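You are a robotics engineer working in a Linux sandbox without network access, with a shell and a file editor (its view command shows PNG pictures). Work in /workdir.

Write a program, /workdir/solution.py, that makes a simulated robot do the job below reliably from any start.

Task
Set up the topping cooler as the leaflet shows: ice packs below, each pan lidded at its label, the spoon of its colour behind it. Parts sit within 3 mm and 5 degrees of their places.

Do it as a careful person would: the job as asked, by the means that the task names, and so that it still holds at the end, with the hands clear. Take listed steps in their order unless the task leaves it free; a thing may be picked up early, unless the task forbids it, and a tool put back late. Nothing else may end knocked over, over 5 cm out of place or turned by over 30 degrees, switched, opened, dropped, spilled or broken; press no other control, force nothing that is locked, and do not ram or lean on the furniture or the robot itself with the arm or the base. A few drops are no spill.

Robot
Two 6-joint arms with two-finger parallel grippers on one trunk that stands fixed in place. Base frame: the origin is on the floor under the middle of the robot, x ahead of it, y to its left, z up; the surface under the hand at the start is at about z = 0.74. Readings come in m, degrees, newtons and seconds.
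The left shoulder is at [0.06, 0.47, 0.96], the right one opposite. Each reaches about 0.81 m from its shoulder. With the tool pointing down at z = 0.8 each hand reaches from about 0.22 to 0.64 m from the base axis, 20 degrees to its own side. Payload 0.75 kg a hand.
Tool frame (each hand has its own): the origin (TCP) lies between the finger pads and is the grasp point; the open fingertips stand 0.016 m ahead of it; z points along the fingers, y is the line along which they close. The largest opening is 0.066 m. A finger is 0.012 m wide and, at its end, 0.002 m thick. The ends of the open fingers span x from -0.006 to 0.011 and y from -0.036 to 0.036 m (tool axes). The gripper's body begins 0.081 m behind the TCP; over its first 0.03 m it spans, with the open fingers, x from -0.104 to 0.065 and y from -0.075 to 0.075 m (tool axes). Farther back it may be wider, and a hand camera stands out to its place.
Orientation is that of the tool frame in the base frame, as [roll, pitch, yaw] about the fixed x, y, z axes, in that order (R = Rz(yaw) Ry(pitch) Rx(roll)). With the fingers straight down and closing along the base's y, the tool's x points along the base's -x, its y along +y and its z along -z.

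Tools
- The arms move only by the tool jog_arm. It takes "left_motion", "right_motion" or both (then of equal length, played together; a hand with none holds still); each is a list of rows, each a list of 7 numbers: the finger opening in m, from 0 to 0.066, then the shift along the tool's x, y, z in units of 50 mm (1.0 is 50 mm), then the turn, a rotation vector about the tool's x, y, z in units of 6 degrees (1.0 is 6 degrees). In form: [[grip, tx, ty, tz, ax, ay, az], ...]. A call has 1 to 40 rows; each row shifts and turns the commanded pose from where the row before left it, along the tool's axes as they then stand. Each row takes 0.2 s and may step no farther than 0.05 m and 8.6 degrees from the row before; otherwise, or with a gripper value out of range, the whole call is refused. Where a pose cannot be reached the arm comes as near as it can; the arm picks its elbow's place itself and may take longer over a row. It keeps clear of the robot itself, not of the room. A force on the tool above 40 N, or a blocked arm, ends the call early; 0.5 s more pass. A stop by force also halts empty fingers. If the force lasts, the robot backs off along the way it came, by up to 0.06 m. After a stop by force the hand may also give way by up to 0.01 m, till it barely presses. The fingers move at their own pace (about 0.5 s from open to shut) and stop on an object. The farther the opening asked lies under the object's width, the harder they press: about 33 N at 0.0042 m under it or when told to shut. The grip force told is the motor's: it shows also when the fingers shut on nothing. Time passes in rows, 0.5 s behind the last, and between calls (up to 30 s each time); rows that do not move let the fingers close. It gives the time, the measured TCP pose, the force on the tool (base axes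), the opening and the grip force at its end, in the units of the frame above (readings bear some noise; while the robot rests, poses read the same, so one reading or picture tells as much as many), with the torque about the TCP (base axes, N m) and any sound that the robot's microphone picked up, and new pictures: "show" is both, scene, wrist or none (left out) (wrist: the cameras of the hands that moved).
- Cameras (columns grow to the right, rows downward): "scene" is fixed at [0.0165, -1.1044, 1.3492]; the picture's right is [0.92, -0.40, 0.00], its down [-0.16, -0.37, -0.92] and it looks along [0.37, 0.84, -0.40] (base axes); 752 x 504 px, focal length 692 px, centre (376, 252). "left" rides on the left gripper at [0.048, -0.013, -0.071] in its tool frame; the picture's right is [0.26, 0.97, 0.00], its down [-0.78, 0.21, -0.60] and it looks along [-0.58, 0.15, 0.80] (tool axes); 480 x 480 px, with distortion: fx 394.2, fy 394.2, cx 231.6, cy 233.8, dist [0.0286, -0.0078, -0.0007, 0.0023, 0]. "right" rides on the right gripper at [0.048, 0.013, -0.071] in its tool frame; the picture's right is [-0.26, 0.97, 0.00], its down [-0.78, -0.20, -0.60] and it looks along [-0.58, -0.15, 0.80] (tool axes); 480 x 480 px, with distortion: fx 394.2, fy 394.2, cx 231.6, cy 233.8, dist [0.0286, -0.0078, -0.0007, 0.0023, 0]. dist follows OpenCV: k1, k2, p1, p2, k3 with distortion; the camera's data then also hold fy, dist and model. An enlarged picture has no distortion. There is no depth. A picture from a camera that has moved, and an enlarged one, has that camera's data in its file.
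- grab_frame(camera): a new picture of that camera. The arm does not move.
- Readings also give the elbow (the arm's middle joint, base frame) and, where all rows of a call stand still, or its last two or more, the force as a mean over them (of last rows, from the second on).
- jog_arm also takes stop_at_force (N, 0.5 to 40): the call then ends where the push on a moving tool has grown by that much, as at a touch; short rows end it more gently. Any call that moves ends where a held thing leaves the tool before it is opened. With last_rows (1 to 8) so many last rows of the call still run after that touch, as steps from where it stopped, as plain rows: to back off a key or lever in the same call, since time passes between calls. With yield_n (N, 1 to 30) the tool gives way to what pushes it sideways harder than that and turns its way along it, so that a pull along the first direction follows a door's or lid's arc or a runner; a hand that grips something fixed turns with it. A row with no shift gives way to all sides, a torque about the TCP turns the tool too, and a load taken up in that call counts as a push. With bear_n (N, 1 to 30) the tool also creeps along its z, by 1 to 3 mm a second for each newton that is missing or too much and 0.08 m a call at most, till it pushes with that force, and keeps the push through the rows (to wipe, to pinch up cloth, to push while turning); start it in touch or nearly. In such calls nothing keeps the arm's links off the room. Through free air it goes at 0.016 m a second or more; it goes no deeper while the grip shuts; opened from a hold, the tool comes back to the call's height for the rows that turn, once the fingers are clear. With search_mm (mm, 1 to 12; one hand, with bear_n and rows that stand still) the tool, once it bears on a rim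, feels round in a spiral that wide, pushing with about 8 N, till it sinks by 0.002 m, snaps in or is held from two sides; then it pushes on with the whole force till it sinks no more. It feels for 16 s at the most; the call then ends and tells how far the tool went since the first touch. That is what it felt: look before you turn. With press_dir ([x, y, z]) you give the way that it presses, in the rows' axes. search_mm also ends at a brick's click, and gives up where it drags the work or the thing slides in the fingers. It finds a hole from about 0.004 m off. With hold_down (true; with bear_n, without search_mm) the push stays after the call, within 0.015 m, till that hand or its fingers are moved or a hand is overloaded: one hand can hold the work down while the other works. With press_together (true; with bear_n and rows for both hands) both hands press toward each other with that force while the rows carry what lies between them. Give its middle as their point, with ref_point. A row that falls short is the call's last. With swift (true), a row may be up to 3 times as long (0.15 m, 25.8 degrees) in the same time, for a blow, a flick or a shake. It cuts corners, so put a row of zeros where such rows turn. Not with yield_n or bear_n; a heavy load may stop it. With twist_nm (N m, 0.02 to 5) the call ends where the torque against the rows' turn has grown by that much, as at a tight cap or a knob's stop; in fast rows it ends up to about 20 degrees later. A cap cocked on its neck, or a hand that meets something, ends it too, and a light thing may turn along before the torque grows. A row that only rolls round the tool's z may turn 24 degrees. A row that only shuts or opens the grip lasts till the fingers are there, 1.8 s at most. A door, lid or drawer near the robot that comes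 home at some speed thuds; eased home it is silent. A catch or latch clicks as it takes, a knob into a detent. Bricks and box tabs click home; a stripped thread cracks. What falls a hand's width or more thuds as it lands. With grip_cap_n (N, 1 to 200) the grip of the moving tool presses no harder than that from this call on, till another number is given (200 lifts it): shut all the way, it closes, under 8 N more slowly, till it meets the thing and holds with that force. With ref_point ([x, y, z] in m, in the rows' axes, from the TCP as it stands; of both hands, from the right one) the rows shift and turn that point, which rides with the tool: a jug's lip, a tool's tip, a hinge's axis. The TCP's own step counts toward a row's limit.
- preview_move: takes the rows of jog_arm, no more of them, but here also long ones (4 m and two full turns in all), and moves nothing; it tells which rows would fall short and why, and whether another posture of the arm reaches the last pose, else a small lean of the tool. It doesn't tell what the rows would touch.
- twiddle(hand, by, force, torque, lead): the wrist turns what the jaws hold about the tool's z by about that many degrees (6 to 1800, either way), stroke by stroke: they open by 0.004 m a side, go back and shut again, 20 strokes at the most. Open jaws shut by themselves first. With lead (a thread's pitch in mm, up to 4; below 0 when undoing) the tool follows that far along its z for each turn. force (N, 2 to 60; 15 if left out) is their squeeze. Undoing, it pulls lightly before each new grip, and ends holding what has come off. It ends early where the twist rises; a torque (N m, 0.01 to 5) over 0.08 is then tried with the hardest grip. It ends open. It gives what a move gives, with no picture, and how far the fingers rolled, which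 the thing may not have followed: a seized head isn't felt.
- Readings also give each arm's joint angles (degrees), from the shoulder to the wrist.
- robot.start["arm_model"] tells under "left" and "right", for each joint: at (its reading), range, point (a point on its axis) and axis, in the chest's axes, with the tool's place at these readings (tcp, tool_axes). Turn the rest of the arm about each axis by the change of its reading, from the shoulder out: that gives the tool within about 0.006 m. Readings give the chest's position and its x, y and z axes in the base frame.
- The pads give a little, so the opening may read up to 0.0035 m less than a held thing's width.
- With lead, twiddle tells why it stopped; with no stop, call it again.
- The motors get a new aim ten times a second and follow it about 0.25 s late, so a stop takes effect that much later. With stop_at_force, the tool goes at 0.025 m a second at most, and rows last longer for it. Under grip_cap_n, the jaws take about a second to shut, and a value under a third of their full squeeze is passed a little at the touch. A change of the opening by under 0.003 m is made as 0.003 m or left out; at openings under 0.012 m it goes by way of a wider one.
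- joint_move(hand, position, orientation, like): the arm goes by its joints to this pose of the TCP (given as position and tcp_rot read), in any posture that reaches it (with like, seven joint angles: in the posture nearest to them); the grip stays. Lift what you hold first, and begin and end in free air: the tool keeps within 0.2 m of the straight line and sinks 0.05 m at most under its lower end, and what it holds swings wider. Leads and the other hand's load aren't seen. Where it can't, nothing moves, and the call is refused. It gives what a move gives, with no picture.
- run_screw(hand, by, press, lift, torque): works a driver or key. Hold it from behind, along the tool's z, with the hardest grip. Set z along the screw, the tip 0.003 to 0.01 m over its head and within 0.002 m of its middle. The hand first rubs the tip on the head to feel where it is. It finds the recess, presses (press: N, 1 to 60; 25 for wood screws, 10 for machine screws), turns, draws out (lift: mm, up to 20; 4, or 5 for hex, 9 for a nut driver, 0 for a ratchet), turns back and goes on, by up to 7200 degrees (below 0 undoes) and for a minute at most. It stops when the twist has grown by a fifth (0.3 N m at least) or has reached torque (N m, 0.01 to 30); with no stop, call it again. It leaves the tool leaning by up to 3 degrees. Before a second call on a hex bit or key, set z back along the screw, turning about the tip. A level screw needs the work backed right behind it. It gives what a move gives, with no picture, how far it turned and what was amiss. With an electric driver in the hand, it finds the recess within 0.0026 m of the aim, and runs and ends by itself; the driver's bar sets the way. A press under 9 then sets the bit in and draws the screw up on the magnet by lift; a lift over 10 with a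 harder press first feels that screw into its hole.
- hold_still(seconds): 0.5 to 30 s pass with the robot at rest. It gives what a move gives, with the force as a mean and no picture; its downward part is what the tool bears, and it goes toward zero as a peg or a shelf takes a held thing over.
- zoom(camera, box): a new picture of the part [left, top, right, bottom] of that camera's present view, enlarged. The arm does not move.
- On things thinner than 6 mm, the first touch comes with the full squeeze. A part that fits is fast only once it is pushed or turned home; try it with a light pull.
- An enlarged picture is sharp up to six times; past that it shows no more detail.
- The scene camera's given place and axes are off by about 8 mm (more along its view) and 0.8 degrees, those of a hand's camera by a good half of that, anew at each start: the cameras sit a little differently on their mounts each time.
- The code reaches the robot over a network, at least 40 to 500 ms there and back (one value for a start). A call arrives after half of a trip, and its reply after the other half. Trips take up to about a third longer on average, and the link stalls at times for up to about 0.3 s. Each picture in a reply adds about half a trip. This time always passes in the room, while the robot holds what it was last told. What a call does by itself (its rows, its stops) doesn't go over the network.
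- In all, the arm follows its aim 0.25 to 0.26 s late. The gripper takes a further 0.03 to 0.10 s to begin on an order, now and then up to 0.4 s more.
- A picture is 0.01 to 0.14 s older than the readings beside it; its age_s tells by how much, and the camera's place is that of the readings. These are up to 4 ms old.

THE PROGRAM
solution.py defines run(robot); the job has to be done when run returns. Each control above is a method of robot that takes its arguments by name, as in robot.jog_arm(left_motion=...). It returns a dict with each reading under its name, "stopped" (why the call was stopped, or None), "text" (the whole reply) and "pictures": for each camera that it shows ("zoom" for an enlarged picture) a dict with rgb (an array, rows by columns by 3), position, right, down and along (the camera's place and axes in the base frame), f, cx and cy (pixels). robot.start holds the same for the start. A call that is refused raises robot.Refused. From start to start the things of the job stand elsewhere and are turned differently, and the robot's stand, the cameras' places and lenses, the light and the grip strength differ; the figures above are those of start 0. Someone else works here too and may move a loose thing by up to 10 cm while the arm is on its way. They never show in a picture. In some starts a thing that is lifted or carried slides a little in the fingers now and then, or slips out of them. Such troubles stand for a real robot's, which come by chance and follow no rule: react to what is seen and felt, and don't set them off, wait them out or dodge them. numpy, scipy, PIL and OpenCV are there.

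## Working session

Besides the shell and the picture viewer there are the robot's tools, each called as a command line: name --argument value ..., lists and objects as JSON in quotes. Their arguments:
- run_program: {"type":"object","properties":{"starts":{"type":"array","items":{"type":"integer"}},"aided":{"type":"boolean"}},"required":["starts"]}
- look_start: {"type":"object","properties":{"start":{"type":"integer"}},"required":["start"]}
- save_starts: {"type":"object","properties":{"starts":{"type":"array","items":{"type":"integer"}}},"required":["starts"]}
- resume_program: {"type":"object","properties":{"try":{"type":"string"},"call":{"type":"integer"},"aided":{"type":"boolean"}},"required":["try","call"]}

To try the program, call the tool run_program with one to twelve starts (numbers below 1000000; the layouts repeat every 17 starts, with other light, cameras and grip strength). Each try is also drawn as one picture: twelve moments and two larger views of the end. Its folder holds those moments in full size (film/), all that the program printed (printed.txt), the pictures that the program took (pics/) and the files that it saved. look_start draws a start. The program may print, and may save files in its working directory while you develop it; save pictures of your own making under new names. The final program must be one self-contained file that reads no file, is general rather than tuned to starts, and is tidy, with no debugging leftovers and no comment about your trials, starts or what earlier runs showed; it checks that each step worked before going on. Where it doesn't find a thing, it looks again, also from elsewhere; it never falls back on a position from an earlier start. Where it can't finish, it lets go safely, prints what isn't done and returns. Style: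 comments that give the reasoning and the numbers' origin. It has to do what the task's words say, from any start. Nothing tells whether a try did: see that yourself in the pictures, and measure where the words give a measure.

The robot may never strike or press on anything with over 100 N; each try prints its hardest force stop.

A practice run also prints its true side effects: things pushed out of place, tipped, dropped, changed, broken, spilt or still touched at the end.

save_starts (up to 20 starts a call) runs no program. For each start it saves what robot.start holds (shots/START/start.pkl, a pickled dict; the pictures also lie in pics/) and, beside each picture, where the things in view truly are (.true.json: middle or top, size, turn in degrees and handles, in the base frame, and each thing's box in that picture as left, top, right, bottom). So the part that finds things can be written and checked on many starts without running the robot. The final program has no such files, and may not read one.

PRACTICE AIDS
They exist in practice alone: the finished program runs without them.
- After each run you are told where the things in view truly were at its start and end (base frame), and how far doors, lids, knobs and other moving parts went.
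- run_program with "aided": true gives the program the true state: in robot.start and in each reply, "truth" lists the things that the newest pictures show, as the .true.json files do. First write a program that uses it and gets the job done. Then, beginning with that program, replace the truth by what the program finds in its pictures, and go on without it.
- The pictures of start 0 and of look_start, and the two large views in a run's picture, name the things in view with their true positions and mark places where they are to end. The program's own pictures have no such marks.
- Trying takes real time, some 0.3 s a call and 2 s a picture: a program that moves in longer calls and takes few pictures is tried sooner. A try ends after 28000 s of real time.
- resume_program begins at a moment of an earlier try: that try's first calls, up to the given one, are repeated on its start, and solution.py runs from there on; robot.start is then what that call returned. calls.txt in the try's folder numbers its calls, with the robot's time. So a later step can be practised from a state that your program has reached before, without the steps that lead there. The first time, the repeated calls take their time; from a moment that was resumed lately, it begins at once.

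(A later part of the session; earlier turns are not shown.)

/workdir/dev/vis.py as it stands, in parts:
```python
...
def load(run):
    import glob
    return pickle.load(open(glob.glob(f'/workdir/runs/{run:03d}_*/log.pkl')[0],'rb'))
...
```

```bash
cd /workdir; cat dev/vis.py; cat dev/models.py
```

```text
from base import *
import cv2
class View:
    def __init__(s,p):
        rgb=p['rgb'];s.f=p['f'];s.c=np.array([p['cx'],p['cy']])-0.5
        if 'dist' in p:
            K=np.array([[p['f'],0,s.c[0]],[0,p.get('fy',p['f']),s.c[1]],[0,0,1]]);K2=K.copy();K2[1,1]=p['f']
            mx,my=cv2.initUndistortRectifyMap(K,np.array(p['dist'],float),None,K2,rgb.shape[1::-1],cv2.CV_32FC1)
            rgb=cv2.remap(rgb,mx,my,cv2.INTER_CUBIC,borderMode=cv2.BORDER_REPLICATE)
        s.rgb=rgb;s.img=cv2.GaussianBlur(rgb.astype(np.float32),(0,0),0.7)
        U,_,V=np.linalg.svd(np.c_[p['right'],p['down'],p['along']]);s.T=pose(p['position'],U@V)
        s.H,s.W=rgb.shape[:2];s.mask=np.ones((s.H,s.W),bool)
    def px(s,Y): return Y[...,:2]/np.maximum(Y[...,2:],1e-3)*s.f+s.c
def app(T,X): return np.asarray(X)@T[:3,:3].T+T[:3,3]
def unit(v): return v/np.maximum(np.linalg.norm(v,axis=-1,keepdims=True),1e-12)
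class Shape:
    def __init__(s): s.E=[];s.B=[]
    def edge(s,a,b,na,nb,use='s',r=0,hint=(0,0,0),tag=''): s.E.append((np.array(a)/1e3,np.array(b)/1e3,unit(np.array(na,float)),unit(np.array(nb,float)),use,r/1e3,hint,tag))
    def ring(s,cx,cy,hx,hy,z,up=1,out=1,cut=1,sides='xXyY',slope=0,slope2=0,**k):
        for sd in sides:
            g=1 if sd.isupper() else -1
            if sd in 'xX': a,b,n=(cx+g*hx,cy-hy+cut,z),(cx+g*hx,cy+hy-cut,z),np.array([g*out,0,0.])
            else: a,b,n=(cx-hx+cut,cy+g*hy,z),(cx+hx-cut,cy+g*hy,z),np.array([0,g*out,0.])
            Z=np.array([0,0,up])
            s.edge(a,b,Z+slope2*n,n+slope*Z,**k)
    def posts(s,cx,cy,hx,hy,z0,z1,r=0,which=((1,1),(1,-1),(-1,1),(-1,-1)),out=1,**k):
        for a,b in which: s.edge((cx+a*(hx-r),cy+b*(hy-r),z0),(cx+a*(hx-r),cy+b*(hy-r),z1),(a*out,0,0),(0,b*out,0),r=r,**k)
    def solid(s,x0,x1,y0,y1,z0,z1): s.B.append(np.array([[x0,y0,z0],[x1,y1,z1]])/1e3)
    def done(s):
        s.a,s.b,s.na,s.nb=[np.array([e[i] for e in s.E]) for i in range(4)]
        s.use=np.array([e[4] for e in s.E]);s.r=np.array([e[5] for e in s.E]);s.hint=np.array([e[6] for e in s.E],float);s.tag=np.array([e[7] for e in s.E])
        s.B=np.array(s.B).reshape(-1,2,3);return s
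def hidden(X,eye,B,m=0.0003):
    if len(B)==0: return np.zeros(len(X),bool)
    d=eye-X;d=np.where(abs(d)<1e-9,1e-9,d)
    t0=(B[None,:,0]+m-X[:,None])/d[:,None];t1=(B[None,:,1]-m-X[:,None])/d[:,None]
    n=np.minimum(t0,t1).max(2);f=np.maximum(t0,t1).min(2)
    return ((n<f)&(f>0)&(n<1)).any(1)
def points(S,idx,t,eye):
    X=S.a[idx]+(S.b-S.a)[idx]*t[:,None];tan=unit((S.b-S.a)[idx])
    o=unit(np.cross(tan,eye-X));ref=np.where((S.use[idx]=='m')[:,None]|((((eye-X)*S.na[idx]).sum(1)>0)&(((eye-X)*S.nb[idx]).sum(1)>0))[:,None],S.nb[idx],(S.na+S.nb)[idx])
    o*=np.sign((o*ref).sum(1))[:,None]
    return X+o*S.r[idx,None],tan,o
def samples(S,V,M,step=6,others=()):
    "M: object in camera"
    eye=inv(M)[:3,3];mid=(S.a+S.b)/2;e=unit(eye-mid);fa=(e*S.na).sum(1);fb=(e*S.nb).sum(1)
    sil=(fa>0)!=(fb>0);cre=(fa>0.1)&(fb>0.1)
    ok=np.where(S.use=='m',fa>0.15,np.where(S.use=='s',sil,np.where(S.use=='c',cre,sil|cre)))
    L=np.linalg.norm(V.px(app(M,S.a))-V.px(app(M,S.b)),axis=1);n=np.where(ok,np.clip(L/step,1,120),0).astype(int)
    idx=np.repeat(np.arange(len(n)),n);t=np.concatenate([(np.arange(k)+.5)/k for k in n if k]+[[]])
    X,tan,o=points(S,idx,t,eye);Y=app(M,X);u=V.px(Y)
    ok=(Y[:,2]>0.02)&(u>4).all(1)&(u[:,0]<V.W-5)&(u[:,1]<V.H-5)
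    ok[ok]=V.mask[u[ok,1].astype(int),u[ok,0].astype(int)]
    ok&=~hidden(X,eye,S.B)
    for S2,M2 in others: ok&=~hidden(app(inv(M2),Y),inv(M2)[:3,3],S2.B,-0.001)
    idx,t,X,tan,o,u=idx[ok],t[ok],X[ok],tan[ok],o[ok],u[ok]
    d=unit(V.px(app(M,X+tan*1e-3))-u);nrm=np.c_[-d[:,1],d[:,0]]
    nrm*=np.sign(((V.px(app(M,X+o*1e-3))-u)*nrm).sum(1))[:,None]
    return dict(idx=idx,t=t,X=X,u=u,n=nrm,hint=S.hint[idx])
def response(V,sm,R):
    s=np.arange(-R-1,R+2);d=np.c_[sm['n'][:,1],-sm['n'][:,0]];P=0
    for k in(-2,0,2):
        g=(sm['u'][:,None]+s[None,:,None]*sm['n'][:,None]+k*d[:,None]).astype(np.float32)
        P=P+cv2.remap(V.img,g[...,0],g[...,1],cv2.INTER_LINEAR,borderMode=cv2.BORDER_REPLICATE)/3
    D=(P[:,:-2]-P[:,2:])/2;h=sm['hint']
    G=np.where((abs(h).sum(1)>0)[:,None],np.maximum((D*unit(h)[:,None]).sum(2),0),np.linalg.norm(D,axis=2))
    return G
def match(V,sm,R,sig=None):
    G=response(V,sm,R+1);s=np.arange(-R,R+1);c=G[:,1:-1];pk=(c>=G[:,:-2])&(c>G[:,2:])&(c>1.5)
    sc=np.where(pk,np.sqrt(c)*np.exp(-0.5*(s/(sig or R*0.7))**2),0);k=sc.argmax(1);i=np.arange(len(k))
    a,b,cc=G[i,k],G[i,k+1],G[i,k+2];off=s[k]+0.5*(a-cc)/np.minimum(a-2*b+cc,-1e-6)
    return np.where(sc[i,k]>0,off,0),np.where(sc[i,k]>0,b/(b+4),0)
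def fit(S,V,M,ranges=(12,8,5,3,2,2),prior=(0.02,0.1),step=6):
    M0=M.copy()
    for R in ranges:
        sm=samples(S,V,M,step)
        if len(sm['X'])<10: return M,0,0
        off,w=match(V,sm,R);tgt=sm['u']+off[:,None]*sm['n']
        for it in range(4):
            Y=app(M,sm['X']);r=((V.px(Y)-tgt)*sm['n']).sum(1)
            g=np.c_[sm['n'],-(sm['n']*Y[:,:2]).sum(1)/Y[:,2]]*V.f/Y[:,2:]
            J=np.c_[g,np.cross(Y-M[:3,3],g)];ww=w/(1+(r/(0.25*R))**2)
            P=np.diag(np.repeat(1/np.array(prior)**2,3));e=np.r_[M[:3,3]-M0[:3,3],logR(M[:3,:3]@M0[:3,:3].T)]
            d=-np.linalg.solve(J.T@(J*ww[:,None])+P,J.T@(ww*r)+P@e)
            M=pose(M[:3,3]+d[:3],rv(d[3:])@M[:3,:3])
    return M,float(np.mean((w>0)&(abs(r)<1))),len(r)
def shift_search(S,V,M,R=45,rolls=(-4,-2,0,2,4)):
    g=cv2.GaussianBlur(V.img,(0,0),1.5);gx=cv2.Sobel(g,cv2.CV_32F,1,0)/8;gy=cv2.Sobel(g,cv2.CV_32F,0,1)/8
    best=(-1,M);sh=np.stack(np.meshgrid(np.arange(-R,R+1,2),np.arange(-R,R+1,2)),-1).reshape(-1,2)
    for ro in rolls:
        M1=pose(M[:3,3],rv(unit(M[:3,3])*np.radians(ro))@M[:3,:3]);sm=samples(S,V,M1,10)
        if len(sm['u'])<5: continue
        u=np.clip((sm['u'][None]+sh[:,None]).round().astype(int),0,[V.W-1,V.H-1])
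        D=-(gx[u[...,1],u[...,0]]*sm['n'][:,:1]+gy[u[...,1],u[...,0]]*sm['n'][:,1:]);h=sm['hint']
        G=np.where(abs(h).sum(1)>0,np.maximum((D*unit(h)).sum(2),0),np.linalg.norm(D,axis=2));sc=(G/(G+6)).mean(1);k=sc.argmax()
        if sc[k]>best[0]:
            a=unit(M[:3,3]);b=unit(np.r_[(V.px(M[:3,3])+sh[k]-V.c)/V.f,1]);best=(sc[k],pose([0,0,0],rv(np.cross(a,b)))@M1)
    return best[1]
def draw(V,items,scale=2):
    im=cv2.resize(V.rgb,None,fx=scale,fy=scale,interpolation=cv2.INTER_CUBIC)
    for S,M in items:
        sm=samples(S,V,M,4)
        for u in sm['u']: cv2.circle(im,tuple(((u+.5)*scale-.5).round().astype(int)),0 if scale<2 else 1,(0,255,0),-1)
    return im
def save(ims,fn,cols=3):
    h=max(i.shape[0] for i in ims);w=max(i.shape[1] for i in ims);rows=(len(ims)+cols-1)//cols;M=np.zeros((rows*h,cols*w,3),np.uint8)
    for k,i in enumerate(ims): M[k//cols*h:k//cols*h+i.shape[0],k%cols*w:k%cols*w+i.shape[1]]=i
    cv2.imwrite(fn,M[...,::-1])
def ortho(V,M,x0,x1,y0,y1,z,k=4,gamma=1,plane='z'):
    a,b=np.meshgrid(np.arange(y1,y0,-1/k),np.arange(x1,x0,-1/k))
    X={'z':np.stack([b,a,np.full_like(a,z)],-1),'x':np.stack([np.full_like(a,z),a,b],-1),'y':np.stack([a,np.full_like(a,z),b],-1)}[plane]/1e3
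    u=V.px(app(M,X)).astype(np.float32);im=cv2.remap(V.rgb,u[...,0],u[...,1],cv2.INTER_CUBIC);im=((im/255)**gamma*255).astype(np.uint8)
    for x in range(int(np.ceil(x0/10))*10,int(x1)+1,10):
        r=int((x1-x)*k);cv2.putText(im,str(x),(0,r),0,0.35,(255,255,0))
        for y in range(int(np.ceil(y0/10))*10,int(y1)+1,10):
            c=int((y1-y)*k);cv2.drawMarker(im,(c,r),(0,255,0),cv2.MARKER_CROSS,3)
    for y in range(int(np.ceil(y0/10))*10,int(y1)+1,10): cv2.putText(im,str(y),(int((y1-y)*k)-8,10),0,0.33,(255,255,0))
    return im
def load(run):
    import glob
    return pickle.load(open(glob.glob(f'/workdir/runs/{run:03d}_*/log.pkl')[0],'rb'))
def tpose(t,dyaw=0): return pose([t['centre'][0],t['centre'][1],t['centre'][2]-t['size'][2]/2],Rz(np.radians(t['yaw']+dyaw)))
def fingermask(V,h):
    pts=[[(0,105),(106,104),(106,165),(0,330)],[(336,205),(355,168),(480,245),(480,480),(390,480)]]
    m=np.ones((V.H,V.W),np.uint8)
    for p in pts:
        p=np.array(p)
        if h=='right': p=np.c_[463-p[:,0],p[:,1]]
        cv2.fillPoly(m,[p],0)
    V.mask=cv2.erode(m,np.ones((41,41)))>0
def loadpic(fn):
    import json
    p=json.load(open(fn.replace('.png','.json')));p={k:(np.array(v) if isinstance(v,list) else v) for k,v in p.items()};p['rgb']=cv2.imread(fn)[...,::-1].copy();return p
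def calibrate(build,P,free,views,ranges=(5,3,2,2),verbose=True):
    "views: list of [V,M,prior]"
    from scipy.optimize import least_squares
    P=dict(P)
    for R in ranges:
        S=build(P);obs=[]
        for v in views:
            V,M=v[:2];k=max(1,V.f/np.linalg.norm(M[:3,3])/2000)
            sm=samples(S,V,M,5);off,w=match(V,sm,int(R*k+.5));obs.append((sm,sm['u']+off[:,None]*sm['n'],w))
        for it in range(3):
            S=build(P);Ss=[build({**P,k:P[k]+0.05}) for k in free];n=len(free)+6*len(views);H=np.eye(n)*0;g=np.zeros(n);rs=[]
            H[:len(free),:len(free)]=np.eye(len(free))*0.05
            for j,(v,(sm,tgt,w)) in enumerate(zip(views,obs)):
                V,M=v[:2];eye=inv(M)[:3,3]
                f=lambda S:((V.px(app(M,points(S,sm['idx'],sm['t'],eye)[0]))-tgt)*sm['n']).sum(1)
                r=f(S);Y=app(M,points(S,sm['idx'],sm['t'],eye)[0]);gg=np.c_[sm['n'],-(sm['n']*Y[:,:2]).sum(1)/Y[:,2]]*V.f/Y[:,2:]
                J=np.c_[np.array([(f(s)-r)/0.05 for s in Ss]).reshape(len(free),-1).T,gg,np.cross(Y-M[:3,3],gg)];ww=w/(1+(r/(0.25*R))**2)
                ix=np.r_[np.arange(len(free)),len(free)+6*j+np.arange(6)];H[np.ix_(ix,ix)]+=J.T@(J*ww[:,None]);g[ix]+=J.T@(ww*r);rs.append(np.mean((abs(r)<0.7)&(w>0)))
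                H[ix[-6:],ix[-6:]]+=1/np.repeat(v[2] if len(v)>2 else (0.02,0.05),3)**2
            d=-np.linalg.solve(H,g)
            for i,k in enumerate(free): P[k]+=d[i]
            for j,v in enumerate(views): e=d[len(free)+6*j:][:6];v[1]=pose(v[1][:3,3]+e[:3],rv(e[3:])@v[1][:3,:3])
    sd=np.sqrt(np.diag(np.linalg.inv(H)))
    if verbose: print(' '.join(f'{k}={P[k]:.2f}({sd[i]:.2f})' for i,k in enumerate(free)));print(np.round(rs,2))
    return P
from vis import *
K=(-1,-1,-1);W=(1,1,1)
CP=dict(bx=-14,hx=76,hy=131,top=72,rx=68,ry=123,blk=90,bly=110,sx=76,shx=6.6,shy=14.6,pitch=79,lx=-90.6,lp=79,lw=35,lz=44.6,lh=17.5,ww=33.2,wh=7.2,
 floor=12,ribx=31.5,riby=58,ribl=40,ribw=3,ribh=6,ribt=1.5,cw=4,cl=30,ct=2,ledge=58,ix=60,iy=115,qx=66,qy=121,cham=2,foot=3.3,rbx=-14)
def cooler(P):
    g=type('o',(),P);S=Shape()
    S.ring(g.bx,0,g.hx,g.hy,g.top,cut=8,sides='xyY',use='s',hint=K)
    S.ring(g.bx,0,g.hx,g.hy,g.top,cut=8,sides='xyY',use='c',hint=W)
    S.ring(76,0,g.blk-76,g.bly,g.top,sides='XyY',hint=K,cut=2)
    S.ring(g.bx,0,g.rx,g.ry,g.top,out=-1,cut=6,use='s',hint=W)
    S.ring(g.bx,0,g.qx,g.qy,g.top-g.cham,out=-1,cut=6,use='c',hint=W,slope2=1)
    S.ring(g.bx,0,g.ix,g.iy,g.ledge,out=-1,cut=8,use='b',hint=W)
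    S.ring(g.bx,0,g.hx-g.foot,g.hy-g.foot,0,up=-1,cut=8,sides='xyY',slope=-0.3,use='s',hint=K)
    S.posts(g.bx,0,g.hx,g.hy,12,70,r=6,hint=K);S.posts(76,0,g.blk-76,g.bly,2,70,which=((1,1),(1,-1)),hint=K)
    for y in(-1,0,1):
        S.ring(g.sx,y*g.pitch,g.shx,g.shy,g.top,out=-1,use='b',hint=W)
        for hw,hh,hint in((g.lw,g.lh,(0,0,0)),(g.ww,g.wh,W)):
            for s in(-1,1):
                S.edge((g.lx,y*g.lp-hw+1,g.lz+s*hh),(g.lx,y*g.lp+hw-1,g.lz+s*hh),(-1,0,0),(0,0,s),'m',hint=hint)
                S.edge((g.lx,y*g.lp+s*hw,g.lz-hh+1),(g.lx,y*g.lp+s*hw,g.lz+hh-1),(-1,0,0),(0,s,0),'m',hint=hint)
    for x,y,hx,hy in [(g.rbx+a*g.ribx,b*g.riby,g.ribw,g.ribl) for a in(-1,1) for b in(-1,1)]+[(g.rbx,0,g.cl,g.cw)]:
        S.ring(x,y,hx-g.ribt,hy-g.ribt,g.floor+g.ribh,slope=1,cut=0.5,use='s',hint=W)
        S.ring(x,y,hx,hy,g.floor+g.ribh-g.ct,slope2=1,cut=0.5,use='s',hint=W)
        S.ring(x,y,hx,hy,g.floor+g.ribh-g.ct,slope2=1,cut=0.5,use='c',hint=W)
    for x0,x1,y0,y1 in((-90,-82,-131,131),(54,62,-131,131),(-90,62,123,131),(-90,62,-131,-123),(62,90,-110,110)): S.solid(x0,x1,y0,y1,10,72)
    for x0,x1,y0,y1 in((-87,-74,-128,128),(46,59,-128,128),(-87,59,115,128),(-87,59,-128,-115)): S.solid(x0,x1,y0,y1,0,58)
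    S.solid(-87,59,-128,128,0,6)
    return S.done()
FP=dict(xc=2.5,a=4,m=0.37,k=0.07,n=0.4,zt=16,y0=0,t0=1,m2=0.37,a2=4,w=66)
def fingers(P):
    g=type('o',(),P);S=Shape()
    for s in(-1,1):
        def pt(sx,outer,d): return np.array([g.xc+sx*((g.a2+g.m2*d) if outer else (g.a+g.m*d)),s*(g.w/2+g.y0+(g.t0+g.n*d if outer else g.k*d)),g.zt-d])
        ni=(0,-s,g.k);no=(0,s,g.n)
        for sx in(-1,1):
            S.edge(pt(sx,0,2),pt(sx,0,48),ni,(sx,0,g.m),hint=K)
            S.edge(pt(sx,1,2),pt(sx,1,35),no,(sx,0,g.m),hint=K)
        S.edge(pt(-1,0,0)+[1,0,0],pt(1,0,0)-[1,0,0],ni,(0,0,1),hint=K)
    return S.done()
PP=dict(hx=55,hy=29,top=60,ix=52.5,iy=26.5,zc=34,r=4,tx=51,ty=25,bx=48,by=22,zb=10)
def pan(P,hint=(0,0,0)):
    g=type('o',(),P);S=Shape()
    S.ring(0,0,g.hx,g.hy,g.top,cut=5,use='b');S.ring(0,0,g.ix,g.iy,g.top,out=-1,cut=4,use='s',hint=W)
    S.ring(0,0,g.hx,g.hy,g.zc,up=-1,cut=5,use='s');S.posts(0,0,g.hx,g.hy,g.zc+2,g.top-2,r=g.r)
    S.posts(0,0,g.tx,g.ty,g.zb+2,g.zc-2,r=3);S.ring(0,0,g.bx,g.by,0,up=-1,slope=-0.3,cut=5,use='s',hint=W)
    S.solid(-54,54,-28,28,g.zc+.5,48);S.solid(-50,50,-24,24,10,48)
    return S.done()
LP=dict(hx=55,hy=29,z0=5,z1=8,kx=14,ky=6,kz=26,r=3,sx=50,sy=24)
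def lid(P):
    g=type('o',(),P);S=Shape()
    S.ring(0,0,g.hx,g.hy,g.z1,cut=5,use='s');S.ring(0,0,g.hx,g.hy,g.z0,up=-1,cut=5,use='s')
    S.ring(0,0,g.kx,g.ky,g.kz,cut=2.5,use='b',hint=W);S.posts(0,0,g.kx,g.ky,g.z1+1,g.kz-2,r=g.r);S.ring(0,0,g.kx,g.ky,g.z1,up=-1,cut=2.5,use='s')
    S.ring(0,0,g.sx,g.sy,0,up=-1,cut=5,use='s')
    S.solid(-13,13,-5,5,9,25)
    return S.done()
RP=dict(hx=120,hy=65,h=12,ox=26,oy=52,pitch=79)
def frame(P):
    g=type('o',(),P);S=Shape()
    S.ring(0,0,g.hx,g.hy,g.h,use='b');S.ring(0,0,g.hx,g.hy,0,up=-1,use='s');S.posts(0,0,g.hx,g.hy,1,11)
    for x in(-1,0,1): S.ring(x*g.pitch,0,g.ox,g.oy,g.h,out=-1,use='b');S.ring(x*g.pitch,0,g.ox,g.oy,0,up=-1,out=-1,use='s')
    for s in(-1,1):
        S.solid(-120,120,s*58.5-6,s*58.5+6,0,12);S.solid(s*112.5-7,s*112.5+7,-65,65,0,12);S.solid(s*39.5-13,s*39.5+13,-65,65,0,12)
    return S.done()
IP=dict(hx=52.5,hy=27,h=20,r=3,r2=5)
def ice(P):
    g=type('o',(),P);S=Shape();C=(-1,0.2,0.6)
    S.ring(0,0,g.hx-g.r,g.hy-g.r,g.h-g.r,cut=3,r=g.r,hint=C);S.ring(0,0,g.hx-g.r,g.hy-g.r,g.r,up=-1,cut=3,r=g.r,hint=C);S.posts(0,0,g.hx,g.hy,4,16,r=g.r2,hint=C)
    S.solid(-50,50,-24.5,24.5,2,18)
    return S.done()
```

View /workdir/start0/pics/000_scene.png

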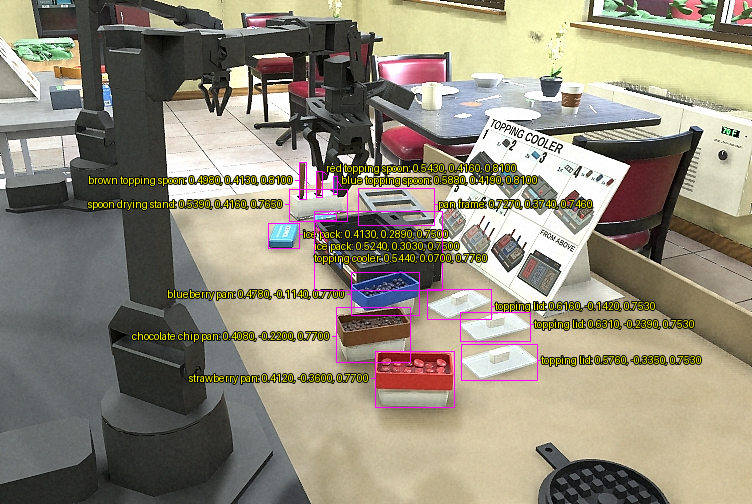

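```bash
cd /workdir; ls shots/0 shots/0/pics; python -c "
import json,glob
for s in range(17):
    seen={}
    for f in sorted(glob.glob(f'shots/{s}/pics/*.true.json')):
        d=json.load(open(f))
        if s==0 and 'scene' in f: print(json.dumps(d)[:900])
        L=d if isinstance(d,list) else d.get('things',d)
        for t in L: seen[(t['name'],tuple(t['centre']))]=t
    print(s,' | '.join(f\"{k[0].replace('topping ','').replace(' pan','')[:10]} {t['centre'][0]:.2f},{t['centre'][1]:.2f},{t['yaw']:.0f}\" for k,t in sorted(seen.items())))
"; cat dev/t3.py; cat dev/mont.py
```

```text
shots/0:
pics
start.pkl

shots/0/pics:
000_left.json
000_left.png
000_left.true.json
000_right.json
000_right.png
000_right.true.json
000_scene.json
000_scene.png
000_scene.true.json
{"time_s": 0.0, "things": [{"name": "ice pack", "centre": [0.413, 0.289, 0.75], "size": [0.105, 0.054, 0.02], "yaw": -115.0, "tilt": 0, "foot_top_z": [0.74, 0.76], "box": [268, 223, 299, 248]}, {"name": "ice pack", "centre": [0.524, 0.303, 0.75], "size": [0.105, 0.054, 0.02], "yaw": -101.0, "tilt": 0, "foot_top_z": [0.74, 0.76], "box": [314, 214, 336, 220]}, {"name": "pan frame", "centre": [0.727, 0.374, 0.746], "size": [0.24, 0.13, 0.012], "yaw": -99.0, "tilt": 0, "foot_top_z": [0.74, 0.752], "box": [358, 188, 434, 225]}, {"name": "strawberry pan", "centre": [0.412, -0.36, 0.77], "size": [0.058, 0.11, 0.06], "yaw": -116.0, "tilt": 0, "foot_top_z": [0.74, 0.8], "box": [375, 351, 454, 407]}, {"name": "topping lid", "centre": [0.616, -0.142, 0.753], "size": [0.058, 0.11, 0.026], "yaw": -77.0, "tilt": 0, "foot_top_z": [0.74, 0.766], "box": [427, 289, 491, 319]}, {"name": "red topping spoon"
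0 blue spoon 0.59,0.42,-86 | blueberry 0.48,-0.11,-81 | brown spoo 0.50,0.41,-86 | chocolate  0.41,-0.22,-97 | ice pack 0.41,0.29,-115 | ice pack 0.52,0.30,-101 | pan frame 0.73,0.37,-99 | red spoon 0.54,0.42,-86 | spoon dryi 0.54,0.42,-86 | strawberry 0.41,-0.36,-116 | cooler 0.54,0.07,-90 | lid 0.58,-0.34,-87 | lid 0.62,-0.14,-77 | lid 0.63,-0.24,-89
1 blue spoon 0.50,0.31,-104 | blueberry 0.50,-0.21,-92 | brown spoo 0.41,0.34,-104 | chocolate  0.48,-0.32,-89 | ice pack 0.36,0.10,37 | ice pack 0.48,0.20,-103 | pan frame 0.76,0.31,44 | red spoon 0.46,0.32,-104 | spoon dryi 0.45,0.33,-104 | strawberry 0.47,-0.42,-73 | cooler 0.54,-0.03,-90 | lid 0.63,-0.23,-88 | lid 0.64,-0.34,-92 | lid 0.75,-0.42,-89
2 blue spoon 0.46,0.44,-86 | blueberry 0.38,-0.05,-88 | brown spoo 0.37,0.44,-86 | chocolate  0.41,-0.18,-117 | ice pack 0.42,0.28,-107 | ice pack 0.54,0.32,-119 | pan frame 0.77,0.39,-6 | red spoon 0.41,0.44,-86 | spoon dryi 0.41,0.44,-86 | strawberry 0.51,-0.35,-89 | cooler 0.54,0.07,-90 | lid 0.58,-0.13,-116 | lid 0.65,-0.35,-118 | lid 0.72,-0.24,-88
3 blue spoon 0.55,0.42,-124 | blueberry 0.53,-0.13,-84 | brown spoo 0.47,0.47,-124 | chocolate  0.56,-0.23,-96 | ice pack 0.48,0.28,-107 | ice pack 0.61,0.28,-109 | pan frame 0.78,0.40,83 | red spoon 0.51,0.44,-124 | strawberry 0.49,-0.33,-109 | cooler 0.59,0.07,-90 | lid 0.67,-0.13,-77 | lid 0.69,-0.23,-90 | lid 0.76,-0.34,-95
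4 blue spoon 0.47,0.47,-103 | blueberry 0.38,-0.07,-112 | brown spoo 0.39,0.49,-103 | chocolate  0.51,-0.14,-92 | ice pack 0.35,0.24,-14 | ice pack 0.54,0.34,-68 | pan frame 0.72,0.48,98 | red spoon 0.43,0.48,-103 | spoon dryi 0.42,0.48,-103 | strawberry 0.47,-0.26,-87 | cooler 0.54,0.12,-90 | lid 0.64,-0.18,-87 | lid 0.64,-0.09,-90 | lid 0.70,-0.29,-56
5 blue spoon 0.46,0.50,-95 | blueberry 0.45,-0.07,-99 | brown spoo 0.37,0.51,-95 | chocolate  0.48,-0.19,-73 | ice pack 0.42,0.34,-91 | ice pack 0.53,0.37,-67 | pan frame 0.75,0.44,160 | red spoon 0.42,0.51,-95 | strawberry 0.50,-0.31,-94 | cooler 0.54,0.12,-90 | lid 0.60,-0.09,-92 | lid 0.64,-0.17,-96 | lid 0.72,-0.29,-72
6 blue spoon 0.54,0.43,-92 | blueberry 0.40,-0.18,-88 | brown spoo 0.45,0.43,-92 | chocolate  0.43,-0.27,-79 | ice pack 0.48,0.28,-92 | ice pack 0.55,0.25,-90 | pan frame 0.77,0.32,-166 | red spoon 0.49,0.43,-92 | spoon dryi 0.49,0.43,-92 | strawberry 0.43,-0.38,-67 | cooler 0.54,0.02,-90 | lid 0.59,-0.18,-104 | lid 0.62,-0.29,-87 | lid 0.70,-0.40,-95
7 blue spoon 0.60,0.38,-79 | blueberry 0.48,-0.22,-80 | brown spoo 0.51,0.36,-79 | chocolate  0.55,-0.37,-84 | ice pack 0.52,0.23,73 | ice pack 0.61,0.20,-90 | pan frame 0.74,0.35,-75 | red spoon 0.56,0.37,-79 | strawberry 0.41,-0.35,-117 | cooler 0.59,-0.03,-90 | lid 0.58,-0.47,-73 | lid 0.62,-0.21,-93 | lid 0.69,-0.34,-89
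8 blue spoon 0.52,0.45,-76 | blueberry 0.51,-0.14,-71 | brown spoo 0.44,0.43,-76 | chocolate  0.47,-0.25,-71 | ice pack 0.36,0.29,-68 | ice pack 0.53,0.28,-75 | pan frame 0.72,0.40,-3 | red spoon 0.48,0.44,-76 | spoon dryi 0.47,0.44,-76 | strawberry 0.49,-0.38,-30 | cooler 0.54,0.07,-90 | lid 0.63,-0.36,-69 | lid 0.64,-0.13,-86 | lid 0.65,-0.22,-89
9 blue spoon 0.53,0.41,-83 | blueberry 0.47,-0.18,-67 | brown spoo 0.44,0.40,-83 | chocolate  0.49,-0.30,-98 | ice pack 0.39,0.15,-96 | ice pack 0.56,0.29,-143 | pan frame 0.75,0.33,-94 | red spoon 0.48,0.41,-83 | spoon dryi 0.48,0.40,-83 | strawberry 0.46,-0.41,-103 | lid 0.62,-0.18,91 | lid 0.65,-0.27,-90 | lid 0.77,-0.36,-77
10 blue spoon 0.54,0.33,-98 | blueberry 0.44,-0.24,-86 | brown spoo 0.45,0.34,-98 | chocolate  0.47,-0.34,-90 | ice pack 0.36,0.19,-58 | ice pack 0.56,0.19,-82 | pan frame 0.75,0.33,-92 | red spoon 0.49,0.34,-98 | strawberry 0.49,-0.44,62 | cooler 0.54,-0.03,-90 | lid 0.59,-0.22,-94 | lid 0.62,-0.31,-89 | lid 0.69,-0.42,-115
11 blue spoon 0.51,0.42,-97 | blueberry 0.47,-0.20,-86 | brown spoo 0.42,0.43,-97 | chocolate  0.49,-0.28,-86 | ice pack 0.44,0.24,-60 | ice pack 0.55,0.27,-84 | pan frame 0.73,0.38,-12 | red spoon 0.47,0.42,-97 | strawberry 0.48,-0.40,-55 | cooler 0.54,0.02,-90 | lid 0.61,-0.19,-85 | lid 0.63,-0.28,-83 | lid 0.64,-0.42,112
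12 blue spoon 0.49,0.53,-69 | blueberry 0.40,-0.08,-111 | brown spoo 0.41,0.50,-69 | chocolate  0.49,-0.18,-90 | ice pack 0.39,0.26,-68 | ice pack 0.50,0.35,-76 | pan frame 0.76,0.45,76 | red spoon 0.45,0.51,-69 | strawberry 0.42,-0.28,-115 | cooler 0.54,0.12,-90 | lid 0.62,-0.07,88 | lid 0.63,-0.16,-100 | lid 0.75,-0.28,-120
13 blue spoon 0.58,0.50,-56 | blueberry 0.45,-0.14,-105 | brown spoo 0.50,0.45,-56 | chocolate  0.49,-0.23,-90 | ice pack 0.42,0.30,-50 | ice pack 0.55,0.30,-77 | pan frame 0.74,0.33,105 | red spoon 0.54,0.48,-56 | strawberry 0.52,-0.31,-96 | cooler 0.54,0.07,-90 | lid 0.63,-0.14,-76 | lid 0.64,-0.23,-90 | lid 0.69,-0.37,-147
14 blue spoon 0.52,0.35,-124 | blueberry 0.42,-0.24,-93 | brown spoo 0.45,0.40,-124 | chocolate  0.50,-0.33,-93 | ice pack 0.36,0.15,-120 | ice pack 0.54,0.24,-95 | pan frame 0.74,0.35,115 | red spoon 0.48,0.38,-124 | spoon dryi 0.48,0.38,-124 | strawberry 0.37,-0.38,-143 | cooler 0.54,-0.03,-90 | lid 0.57,-0.46,-87 | lid 0.63,-0.34,-97 | lid 0.63,-0.24,-101
15 blue spoon 0.53,0.49,-77 | blueberry 0.44,-0.07,-103 | brown spoo 0.44,0.47,-77 | chocolate  0.49,-0.20,-81 | ice pack 0.37,0.29,-120 | ice pack 0.48,0.33,-107 | pan frame 0.77,0.50,-54 | red spoon 0.48,0.48,-77 | strawberry 0.35,-0.27,105 | cooler 0.54,0.12,-90 | lid 0.64,-0.31,156 | lid 0.65,-0.08,-67 | lid 0.66,-0.18,-90
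16 blue spoon 0.51,0.34,-96 | blueberry 0.44,-0.23,-103 | brown spoo 0.42,0.35,-96 | chocolate  0.47,-0.33,-84 | ice pack 0.35,0.16,-109 | ice pack 0.50,0.20,-65 | pan frame 0.76,0.27,155 | red spoon 0.47,0.35,-96 | spoon dryi 0.46,0.35,-96 | strawberry 0.39,-0.46,145 | lid 0.54,-0.48,-70 | lid 0.63,-0.22,-76 | lid 0.64,-0.33,-90
from models import *
from scipy.optimize import least_squares
data=pickle.load(open('err5.pkl','rb'))
def torques(h,q,m=(1.0,0.6,0.9),c=(0.15,0.09)):
    def U(q):
        T=fk(h,q);W=T[:3,3]-0.2*T[:3,2];e=(Ry(np.radians(q[1]))@UP)[2]+0.96
        return 9.8*(0.8*(e+.96)/2+0.7*(e+W[2])/2+0.7*(W[2]+T[2,2]*0.09-0.01*T[2,0]))
    return np.array([-(U(q+np.eye(6)[i]*.01)-U(q))/np.radians(.01) for i in range(6)])
for h in('left','right'):
    D=[(ik(h,reading(d,h)),C) for hh,d,C,q in data if hh==h]
    tq=[torques(h,q) for q,C in D]
    for mode in (0,1,2):
        def res(x):
            out=[]
            for (q,C),t in zip(D,tq):
                T=fk(h,q+x[:6]+(x[12:18]*t if mode else 0))@pose(x[6:9]/1e3,rv(np.radians(x[9:12])))@camtool(h)
                if mode==2: T=pose(x[18:21]/1e3,rv(np.radians(x[21:24])))@T
                P=[0,0,0.27]
                out.append(np.r_[(app(T,P)-app(C,P))*1e3/0.3,np.degrees(logR(T[:3,:3]@C[:3,:3].T))/0.1])
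            return np.r_[np.ravel(out),x[:6]/[1,1,1,3,3,5],x[6:9]/4,x[9:12]/.5,x[12:18]/1,x[18:21]/2,x[21:]/.3]
        s=least_squares(res,np.zeros(24),loss='cauchy',f_scale=2);x=s.x;r=res(x)[:-24].reshape(-1,6)*[.3,.3,.3,.1,.1,.1]
        print(h,mode,x[:6].round(2),x[6:12].round(2),x[12:18].round(2),x[18:].round(2));print('   med',np.median(abs(r),0).round(2),'p85',np.percentile(abs(r),85,0).round(2))
    print(r[:14].round(1))
print(tq[0])
import sys
from PIL import Image
def mont(files,out,cols,scale=1.0):
    ims=[Image.open(f).convert('RGB') for f in files]
    w=int(max(i.width for i in ims)*scale);h=int(max(i.height for i in ims)*scale)
    rows=(len(ims)+cols-1)//cols
    M=Image.new('RGB',(w*cols,h*rows))
    for k,i in enumerate(ims):
        M.paste(i.resize((int(i.width*scale),int(i.height*scale)),Image.LANCZOS),((k%cols)*w,(k//cols)*h))
    M.save(out)
if __name__=='__main__':
    mont(sys.argv[4:],sys.argv[1],int(sys.argv[2]),float(sys.argv[3]))
```

```bash
cd /workdir; python -c "
import pickle
s=pickle.load(open('shots/0/start.pkl','rb'))
for k,v in s.items():
    if k=='pictures':
        for c,p in v.items(): print(c,{a:(b.shape if a=='rgb' else b) for a,b in p.items()})
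    else: print(k,str(v)[:600])
"; ls runs/007_start8 runs/007_start8/pics | head -80; cat dev/e3.py
```

```text
stopped None
text time_s: 0.0
left_position: [0.3574, 0.6741, 0.9651]
left_tcp_rot: [-179.1, -1.4, -179.8]
left_contact_force: [0.2, 0.8, -0.1]
left_torque: [0.02, -0.02, -0.01]
left_gripper_width: 0.066
left_finger_force: 0.0
left_joint angles: [-34.4, 4.0, 0.0, 103.5, -0.1, 74.2, -34.2]
left_elbow: [0.1261, 0.515, 1.2552]
right_position: [0.3548, -0.2216, 1.0402]
right_tcp_rot: [-179.3, -0.9, -179.7]
right_contact_force: [0.2, -0.2, 0.3]
right_torque: [0.01, 0.0, 0.0]
right_gripper_width: 0.066
right_finger_force: 0.1
right_joint angles: [40.1, 5.8, 0.0, 86.6, 0.0, 88.7, 39.7]
right_elbow: [0.129, -0.412, 1.2
time_s 0.0
left_position [0.3574, 0.6741, 0.9651]
left_tcp_rot [-179.1, -1.4, -179.8]
left_contact_force [0.2, 0.8, -0.1]
left_torque [0.02, -0.02, -0.01]
left_gripper_width 0.066
left_finger_force 0.0
left_joint angles [-34.4, 4.0, 0.0, 103.5, -0.1, 74.2, -34.2]
left_elbow [0.1261, 0.515, 1.2552]
right_position [0.3548, -0.2216, 1.0402]
right_tcp_rot [-179.3, -0.9, -179.7]
right_contact_force [0.2, -0.2, 0.3]
right_torque [0.01, 0.0, 0.0]
right_gripper_width 0.066
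right_finger_force 0.1
right_joint angles [40.1, 5.8, 0.0, 86.6, 0.0, 88.7, 39.7]
right_elbow [0.129, -0.412, 1.2519]
chest position [-0.0, 0.0002, 0.9601]
chest axes [[1.0, 0.0, 0.0], [0.0, 1.0, 0.0], [0.0, 0.0, 1.0]]
scene {'position': array([ 0.0165, -1.1044,  1.3492]), 'right': array([ 0.9173, -0.3982,  0.    ]), 'down': array([-0.1589, -0.366 , -0.9169]), 'along': array([ 0.3652,  0.8411, -0.399 ]), 'f': 692.4, 'cx': 376.0, 'cy': 252.0, 'age_s': 0.028, 'rgb': (504, 752, 3)}
right {'position': array([ 0.307 , -0.2089,  1.1107]), 'right': array([ 0.2498,  0.9682, -0.0147]), 'down': array([ 0.7854, -0.1936,  0.588 ]), 'along': array([ 0.5664, -0.1584, -0.8087]), 'f': 394.2, 'cx': 231.6, 'cy': 233.8, 'fy': 394.2, 'dist': array([ 0.0286, -0.0078, -0.0007,  0.0023,  0.    ]), 'model': 'radial', 'age_s': 0.033, 'rgb': (480, 480, 3)}
left {'position': array([0.3109, 0.6619, 1.0373]), 'right': array([-0.26  ,  0.9655, -0.0078]), 'down': array([0.7883, 0.217 , 0.5758]), 'along': array([ 0.5576,  0.1436, -0.8176]), 'f': 394.2, 'cx': 231.6, 'cy': 233.8, 'fy': 394.2, 'dist': array([ 0.0286, -0.0078, -0.0007,  0.0023,  0.    ]), 'model': 'radial', 'age_s': 0.045, 'rgb': (480, 480, 3)}
arm_model {'left': {'at': [-34.44, 4.01, 0.0, 103.49, -0.08, 74.16, -34.25], 'range': [[-175.0, 175.0], [-104.0, 70.0], [0.0, 0.0], [2.0, 178.0], [-175.0, 175.0], [-105.0, 126.0], [-175.0, 175.0]], 'point': [[0.06, 0.47, -0.0481], [0.06, 0.47, 0.0], [0.06, 0.47, 0.0], [0.1263, 0.5155, 0.2951], [0.2836, 0.6233, 0.235], [0.3623, 0.6773, 0.2049], [0.3597, 0.6757, 0.1002]], 'axis': [[0.0, 0.0, -1.0], [-0.5656, 0.8247, 0.0], [0.0, 0.0, 0.0], [-0.5656, 0.8247, 0.0], [-0.7865, -0.5394, 0.3007], [-0.5652, 0.8249, 0.0013], [0.0247, 0.0153, 0.9996]], 'slides': [False, False, False, False, False, False, False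], 't
runs/007_start8:
calls.txt
film
film.png
log.pkl
pics
printed.txt
solution.py

runs/007_start8/pics:
000_left.json
000_left.png
000_right.json
000_right.png
000_scene.json
000_scene.png
003_scene.json
003_scene.png
004_zoom.json
004_zoom.png
005_zoom.json
005_zoom.png
006_zoom.json
006_zoom.png
007_zoom.json
007_zoom.png
008_zoom.json
008_zoom.png
009_zoom.json
009_zoom.png
010_zoom.json
010_zoom.png
011_zoom.json
011_zoom.png
012_zoom.json
012_zoom.png
013_zoom.json
013_zoom.png
014_zoom.json
014_zoom.png
015_left.json
015_left.png
016_zoom.json
016_zoom.png
017_left.json
017_left.png
019_zoom.json
019_zoom.png
022_left.json
022_left.png
023_zoom.json
023_zoom.png
024_left.json
024_left.png
026_zoom.json
026_zoom.png
028_left.json
028_left.png
030_zoom.json
030_zoom.png
031_left.json
031_left.png
033_zoom.json
033_zoom.png
034_left.json
034_left.png
036_zoom.json
036_zoom.png
037_left.json
037_left.png
039_zoom.json
039_zoom.png
042_left.json
042_left.png
043_zoom.json
043_zoom.png
044_left.json
044_left.png
046_zoom.json
046_zoom.png
def run(robot):
    D=Dev(robot)
    for h in ('left','right'):
        D.cmd[h][:3,:3]=tool(0)
    home={'left':pose([0.33,0.33,1.02],tool(0)),'right':pose([0.33,-0.33,1.02],tool(0))}
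    for h in home: D.go(h,home[h])
    h='left'
    for name,q0 in (('far',np.array([43.8,50.9,31.1,0,98,23.8])),('mid',np.array([43.8,30,65,0,85,23.8]))):
        D.go(h,fk(h,q0),tag=name+'go')
        for i in range(4): D.pic('left',name+'pic')
        for i in range(3): D.go(h,D.cmd[h],tag=name+'still')
        for i in range(6):
            q=q0.copy();q[5]+=(i%2==0)*2
            D.go(h,fk(h,q),tag=name+'roll')
            D.note(name+'hold',robot.hold_still(seconds=0.5))
            D.note(name+'hold',robot.hold_still(seconds=1.5))
        for j in (1,2):
            for o in [2,1.5,1,0.5,0,-0.5,-1,-1.5,-2,-1.5,-1,-0.5,0]:
                q=q0.copy();q[j]+=o
                D.go(h,fk(h,q),tag=name+f'j{j}')
    D.save()
```

```bash
cd /workdir; cat runs/007_start8/solution.py | tail -60; ls runs/007_start8/pics/*.png | xargs -n1 basename | tr '\n' ' '; python - <<'E'
import sys; sys.path.insert(0,'dev')
from vis import *
st,log=load(7)
for i,d in enumerate(log):
    if d.get('pictures'): print(i,d['tag'],list(d['pictures']),[round(p['f']) for p in d['pictures'].values()])
E
```

```text
    e=np.arctan2(W[2],r);a=np.arccos((L*L+d*d-FORE**2)/(2*L*d));b=np.arccos((FORE**2+d*d-L*L)/(2*FORE*d))
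    q1=np.arctan2(UP[2],UP[0])-(e+a);q12=np.pi/2-(e-b)
    M=(Rz(az)@Ry(q12)).T@R
    q4=np.arccos(np.clip(M[2,2],-1,1));q3=np.arctan2(M[1,2],M[0,2]);q5=np.arctan2(M[2,1],-M[2,0])
    return np.degrees([s*az,q1,q12-q1,s*q3,q4,s*q5])
def okq(q): return q is not None and -104<q[1]<68 and 18<q[2]<175 and abs(q[3])<170 and q[4]<123 and abs(q[5])<170
def qread(r,h): return np.array(r[h+'_joint angles'])[[0,1,3,4,5,6]]
def camtool(h):
    s=-SG[h]
    R=np.array([[0.2572*s,-0.7748,-0.5775],[0.9664,0.207*s,0.1525*s],[0.0014*s,-0.5974,0.802]])
    U,_,V=np.linalg.svd(R); return pose([0.0483,-0.013*s,-0.0706],U@V)
def look_pose(h,target,yaw,tilt,dist,pix=(231.6,200)):
    R=tool(yaw,tilt);X=camtool(h);ray=R@X[:3,:3]@np.array([(pix[0]-231.6)/394.2,(pix[1]-233.8)/394.2,1]);ray/=np.linalg.norm(ray)
    return pose(np.array(target)-ray*dist-R@X[:3,3],R)
def pathok(h,A,B):
    w=logR(A[:3,:3].T@B[:3,:3]);q0=None
    for t in np.linspace(0,1,15):
        q=ik(h,pose(A[:3,3]*(1-t)+B[:3,3]*t,A[:3,:3]@rv(w*t)))
        if not okq(q) or q[4]<12: return False
    return True
def truth(r,name): return [t for t in r['truth'] if t['name']==name]
def campose(p): return pose(p['position'],np.c_[p['right'],p['down'],p['along']])
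def proj(p,X,C=None):
    C=campose(p) if C is None else C
    Y=(np.asarray(X,float)-C[:3,3])@C[:3,:3];u=Y[...,:2]/Y[...,2:]
    if 'dist' in p:
        k1,k2,p1,p2,k3=p['dist'];x,y=u[...,0],u[...,1];r=x*x+y*y;g=1+k1*r+k2*r*r+k3*r**3
        u=np.stack([x*g+2*p1*x*y+p2*(r+2*x*x),y*g+p1*(r+2*y*y)+2*p2*x*y],-1)
    return u*[p['f'],p.get('fy',p['f'])]+[p['cx'],p['cy']]
def zoombox(p,X,size):
    H,W=p['rgb'].shape[:2];c=proj(p,X);hw=p['f']*size/np.linalg.norm(np.array(X)-p['position'])/2;hh=hw*H/W
    c=np.clip(c,[hw,hh],[W-hw,H-hh]);return [c[0]-hw,c[1]-hh,c[0]+hw,c[1]+hh]
def run(robot):
    D=Dev(robot); rng=np.random.default_rng(1)
    home={'left':pose([0.33,0.33,1.02],tool(0)),'right':pose([0.33,-0.33,1.02],tool(0))}
    for h in home: D.go(h,home[h])
    r=D.pic('scene');S=r['pictures']['scene']
    for t in r['truth']:
        if 'spoon' in t['name'] and 'red' not in t['name'] or 'leaf' in t['name'] or 'waffle' in t['name']: continue
        D.zoom('scene',zoombox(S,t['centre'],1.4*max(t['size'])),tag=t['name'])
    things={t['name']:t for t in r['truth']}
    def view(h,name,n,dist,zmin,off=(0,0,0),sz=None):
        t=things[name];C=np.array(t['centre'])+off;k=0
        for _ in range(3000):
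            flip=k%2
            yaw=rng.uniform(-140,140); tilt=rng.uniform(-35,-10) if flip else rng.uniform(-20,20)
            T=look_pose(h,C,yaw,tilt,rng.uniform(*dist),(231,150))
            if T[2,3]<zmin or not pathok(h,D.cmd[h],T) or not pathok(h,home[h],T): continue
            if T[0,3]>0.66 and abs(T[1,3])<0.4: continue
            p=D.go(h,T,show='wrist',tag=name)['pictures'][h]
            D.zoom(h,zoombox(p,C,sz or 1.25*max(t['size'])),tag=name);k+=1
            if k==n: break
        D.go(h,home[h])
    view('left','topping cooler',2,(0.25,0.3),0.9,(-0.01,0.04,0),0.17)
    view('left','ice pack',2,(0.22,0.3),0.93)
    view('left','pan frame',4,(0.3,0.38),0.93)
    view('left','red topping spoon',4,(0.18,0.24),0.92,(0,0,0.02),0.14)
    view('right','strawberry pan',4,(0.18,0.25),0.87)
    view('right','topping lid',4,(0.18,0.25),0.87)
    D.save()
000_left.png 000_right.png 000_scene.png 003_scene.png 004_zoom.png 005_zoom.png 006_zoom.png 007_zoom.png 008_zoom.png 009_zoom.png 010_zoom.png 011_zoom.png 012_zoom.png 013_zoom.png 014_zoom.png 015_left.png 016_zoom.png 017_left.png 019_zoom.png 022_left.png 023_zoom.png 024_left.png 026_zoom.png 028_left.png 030_zoom.png 031_left.png 033_zoom.png 034_left.png 036_zoom.png 037_left.png 039_zoom.png 042_left.png 043_zoom.png 044_left.png 046_zoom.png 047_left.png 048_zoom.png 049_left.png 051_zoom.png 053_right.png 055_zoom.png 056_right.png 057_zoom.png 058_right.png 060_zoom.png 061_right.png 063_zoom.png 065_right.png 067_zoom.png 068_right.png 069_zoom.png 070_right.png 071_zoom.png 072_right.png 074_zoom.png 2  ['scene'] [692]
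3 ice pack ['zoom'] [6842]
4 ice pack ['zoom'] [6942]
5 pan frame ['zoom'] [3425]
6 strawberry pan ['zoom'] [3921]
7 topping lid ['zoom'] [5155]
8 red topping spoon ['zoom'] [6054]
9 blueberry pan ['zoom'] [4847]
10 topping lid ['zoom'] [4847]
11 chocolate chip pan ['zoom'] [4375]
12 topping lid ['zoom'] [4375]
13 topping cooler ['zoom'] [2410]
14 topping cooler ['left'] [394]
15 topping cooler ['zoom'] [727]
16 topping cooler ['left'] [394]
17 topping cooler ['zoom'] [741]
19 ice pack ['left'] [394]
20 ice pack ['zoom'] [1019]
21 ice pack ['left'] [394]
22 ice pack ['zoom'] [1089]
24 pan frame ['left'] [394]
25 pan frame ['zoom'] [536]
26 pan frame ['left'] [394]
27 pan frame ['zoom'] [508]
28 pan frame ['left'] [394]
29 pan frame ['zoom'] [520]
30 pan frame ['left'] [394]
31 pan frame ['zoom'] [529]
33 red topping spoon ['left'] [394]
34 red topping spoon ['zoom'] [756]
35 red topping spoon ['left'] [394]
36 red topping spoon ['zoom'] [653]
37 red topping spoon ['left'] [394]
38 red topping spoon ['zoom'] [722]
39 red topping spoon ['left'] [394]
40 red topping spoon ['zoom'] [667]
42 strawberry pan ['right'] [394]
43 strawberry pan ['zoom'] [651]
44 strawberry pan ['right'] [394]
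45 strawberry pan ['zoom'] [671]
46 strawberry pan ['right'] [394]
47 strawberry pan ['zoom'] [832]
48 strawberry pan ['right'] [394]
49 strawberry pan ['zoom'] [634]
51 topping lid ['right'] [394]
52 topping lid ['zoom'] [750]
53 topping lid ['right'] [394]
54 topping lid ['zoom'] [733]
55 topping lid ['right'] [394]
56 topping lid ['zoom'] [686]
57 topping lid ['right'] [394]
58 topping lid ['zoom'] [719]
```

```bash
cd /workdir; ls runs/002_start11/pics/*.png | xargs -n1 basename | tr '\n' ' '; cat dev/t4.py
```

```text
000_left.png 000_right.png 000_scene.png 001_zoom.png 002_zoom.png 003_zoom.png 004_zoom.png 005_zoom.png 006_zoom.png 007_zoom.png 008_zoom.png from models import *
st,log=load(7)
def collect(tag,S,dyaw,zoomonly=False):
    views=[]
    for d in log:
        if d['tag']==tag and d['pictures']:
            c,p=list(d['pictures'].items())[0];V=View(p)
            if c!='zoom': fingermask(V,c)
            ts=truth(d,tag)
            if not ts: continue
            t=min(ts,key=lambda t:np.linalg.norm(V.px(app(inv(V.T),t['centre']))-[V.W/2,V.H/3]))
            M=inv(V.T)@tpose(t,dyaw);k=V.f/394
            M=shift_search(S,V,M,R=int(min(120,40*k)),rolls=(-6,-4,-2,0,2,4,6));M,q,n=fit(S,V,M,prior=(0.008,0.03),ranges=(16,12,8,5,3));views.append([V,M,(0.01,0.02)])
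    return views
ims=[]
for tag,b,P,dy,free in (('strawberry pan',pan,PP,90,'ix iy zc r tx ty bx by hy'),('topping lid',lid,LP,90,'z0 z1 kx ky r hy'),('pan frame',frame,RP,0,'ox oy pitch h hy'),('ice pack',ice,IP,0,'r r2 hy')):
    views=collect(tag,b(P),dy)
    if b==pan: views+=collect('blueberry pan',b(P),dy)+collect('chocolate chip pan',b(P),dy)
    P=calibrate(b,P,free.split(),views,ranges=(8,5,3,2))
    ims+=[draw(V,[(b(P),M)],1) for V,M,_ in ([views[-1]] if b==pan else [views[0]])]
save(ims,'m1.png',2)
```

```bash
cd /workdir; P=runs/007_start8/pics; python dev/mont.py dev/m1.png 4 1.0 $P/042_left.png $P/043_zoom.png $P/044_left.png $P/046_zoom.png $P/047_left.png $P/048_zoom.png $P/049_left.png $P/051_zoom.png; python dev/mont.py dev/m2.png 2 1.0 runs/002_start11/pics/00[1-8]_zoom.png
```

```text
(no output)
```

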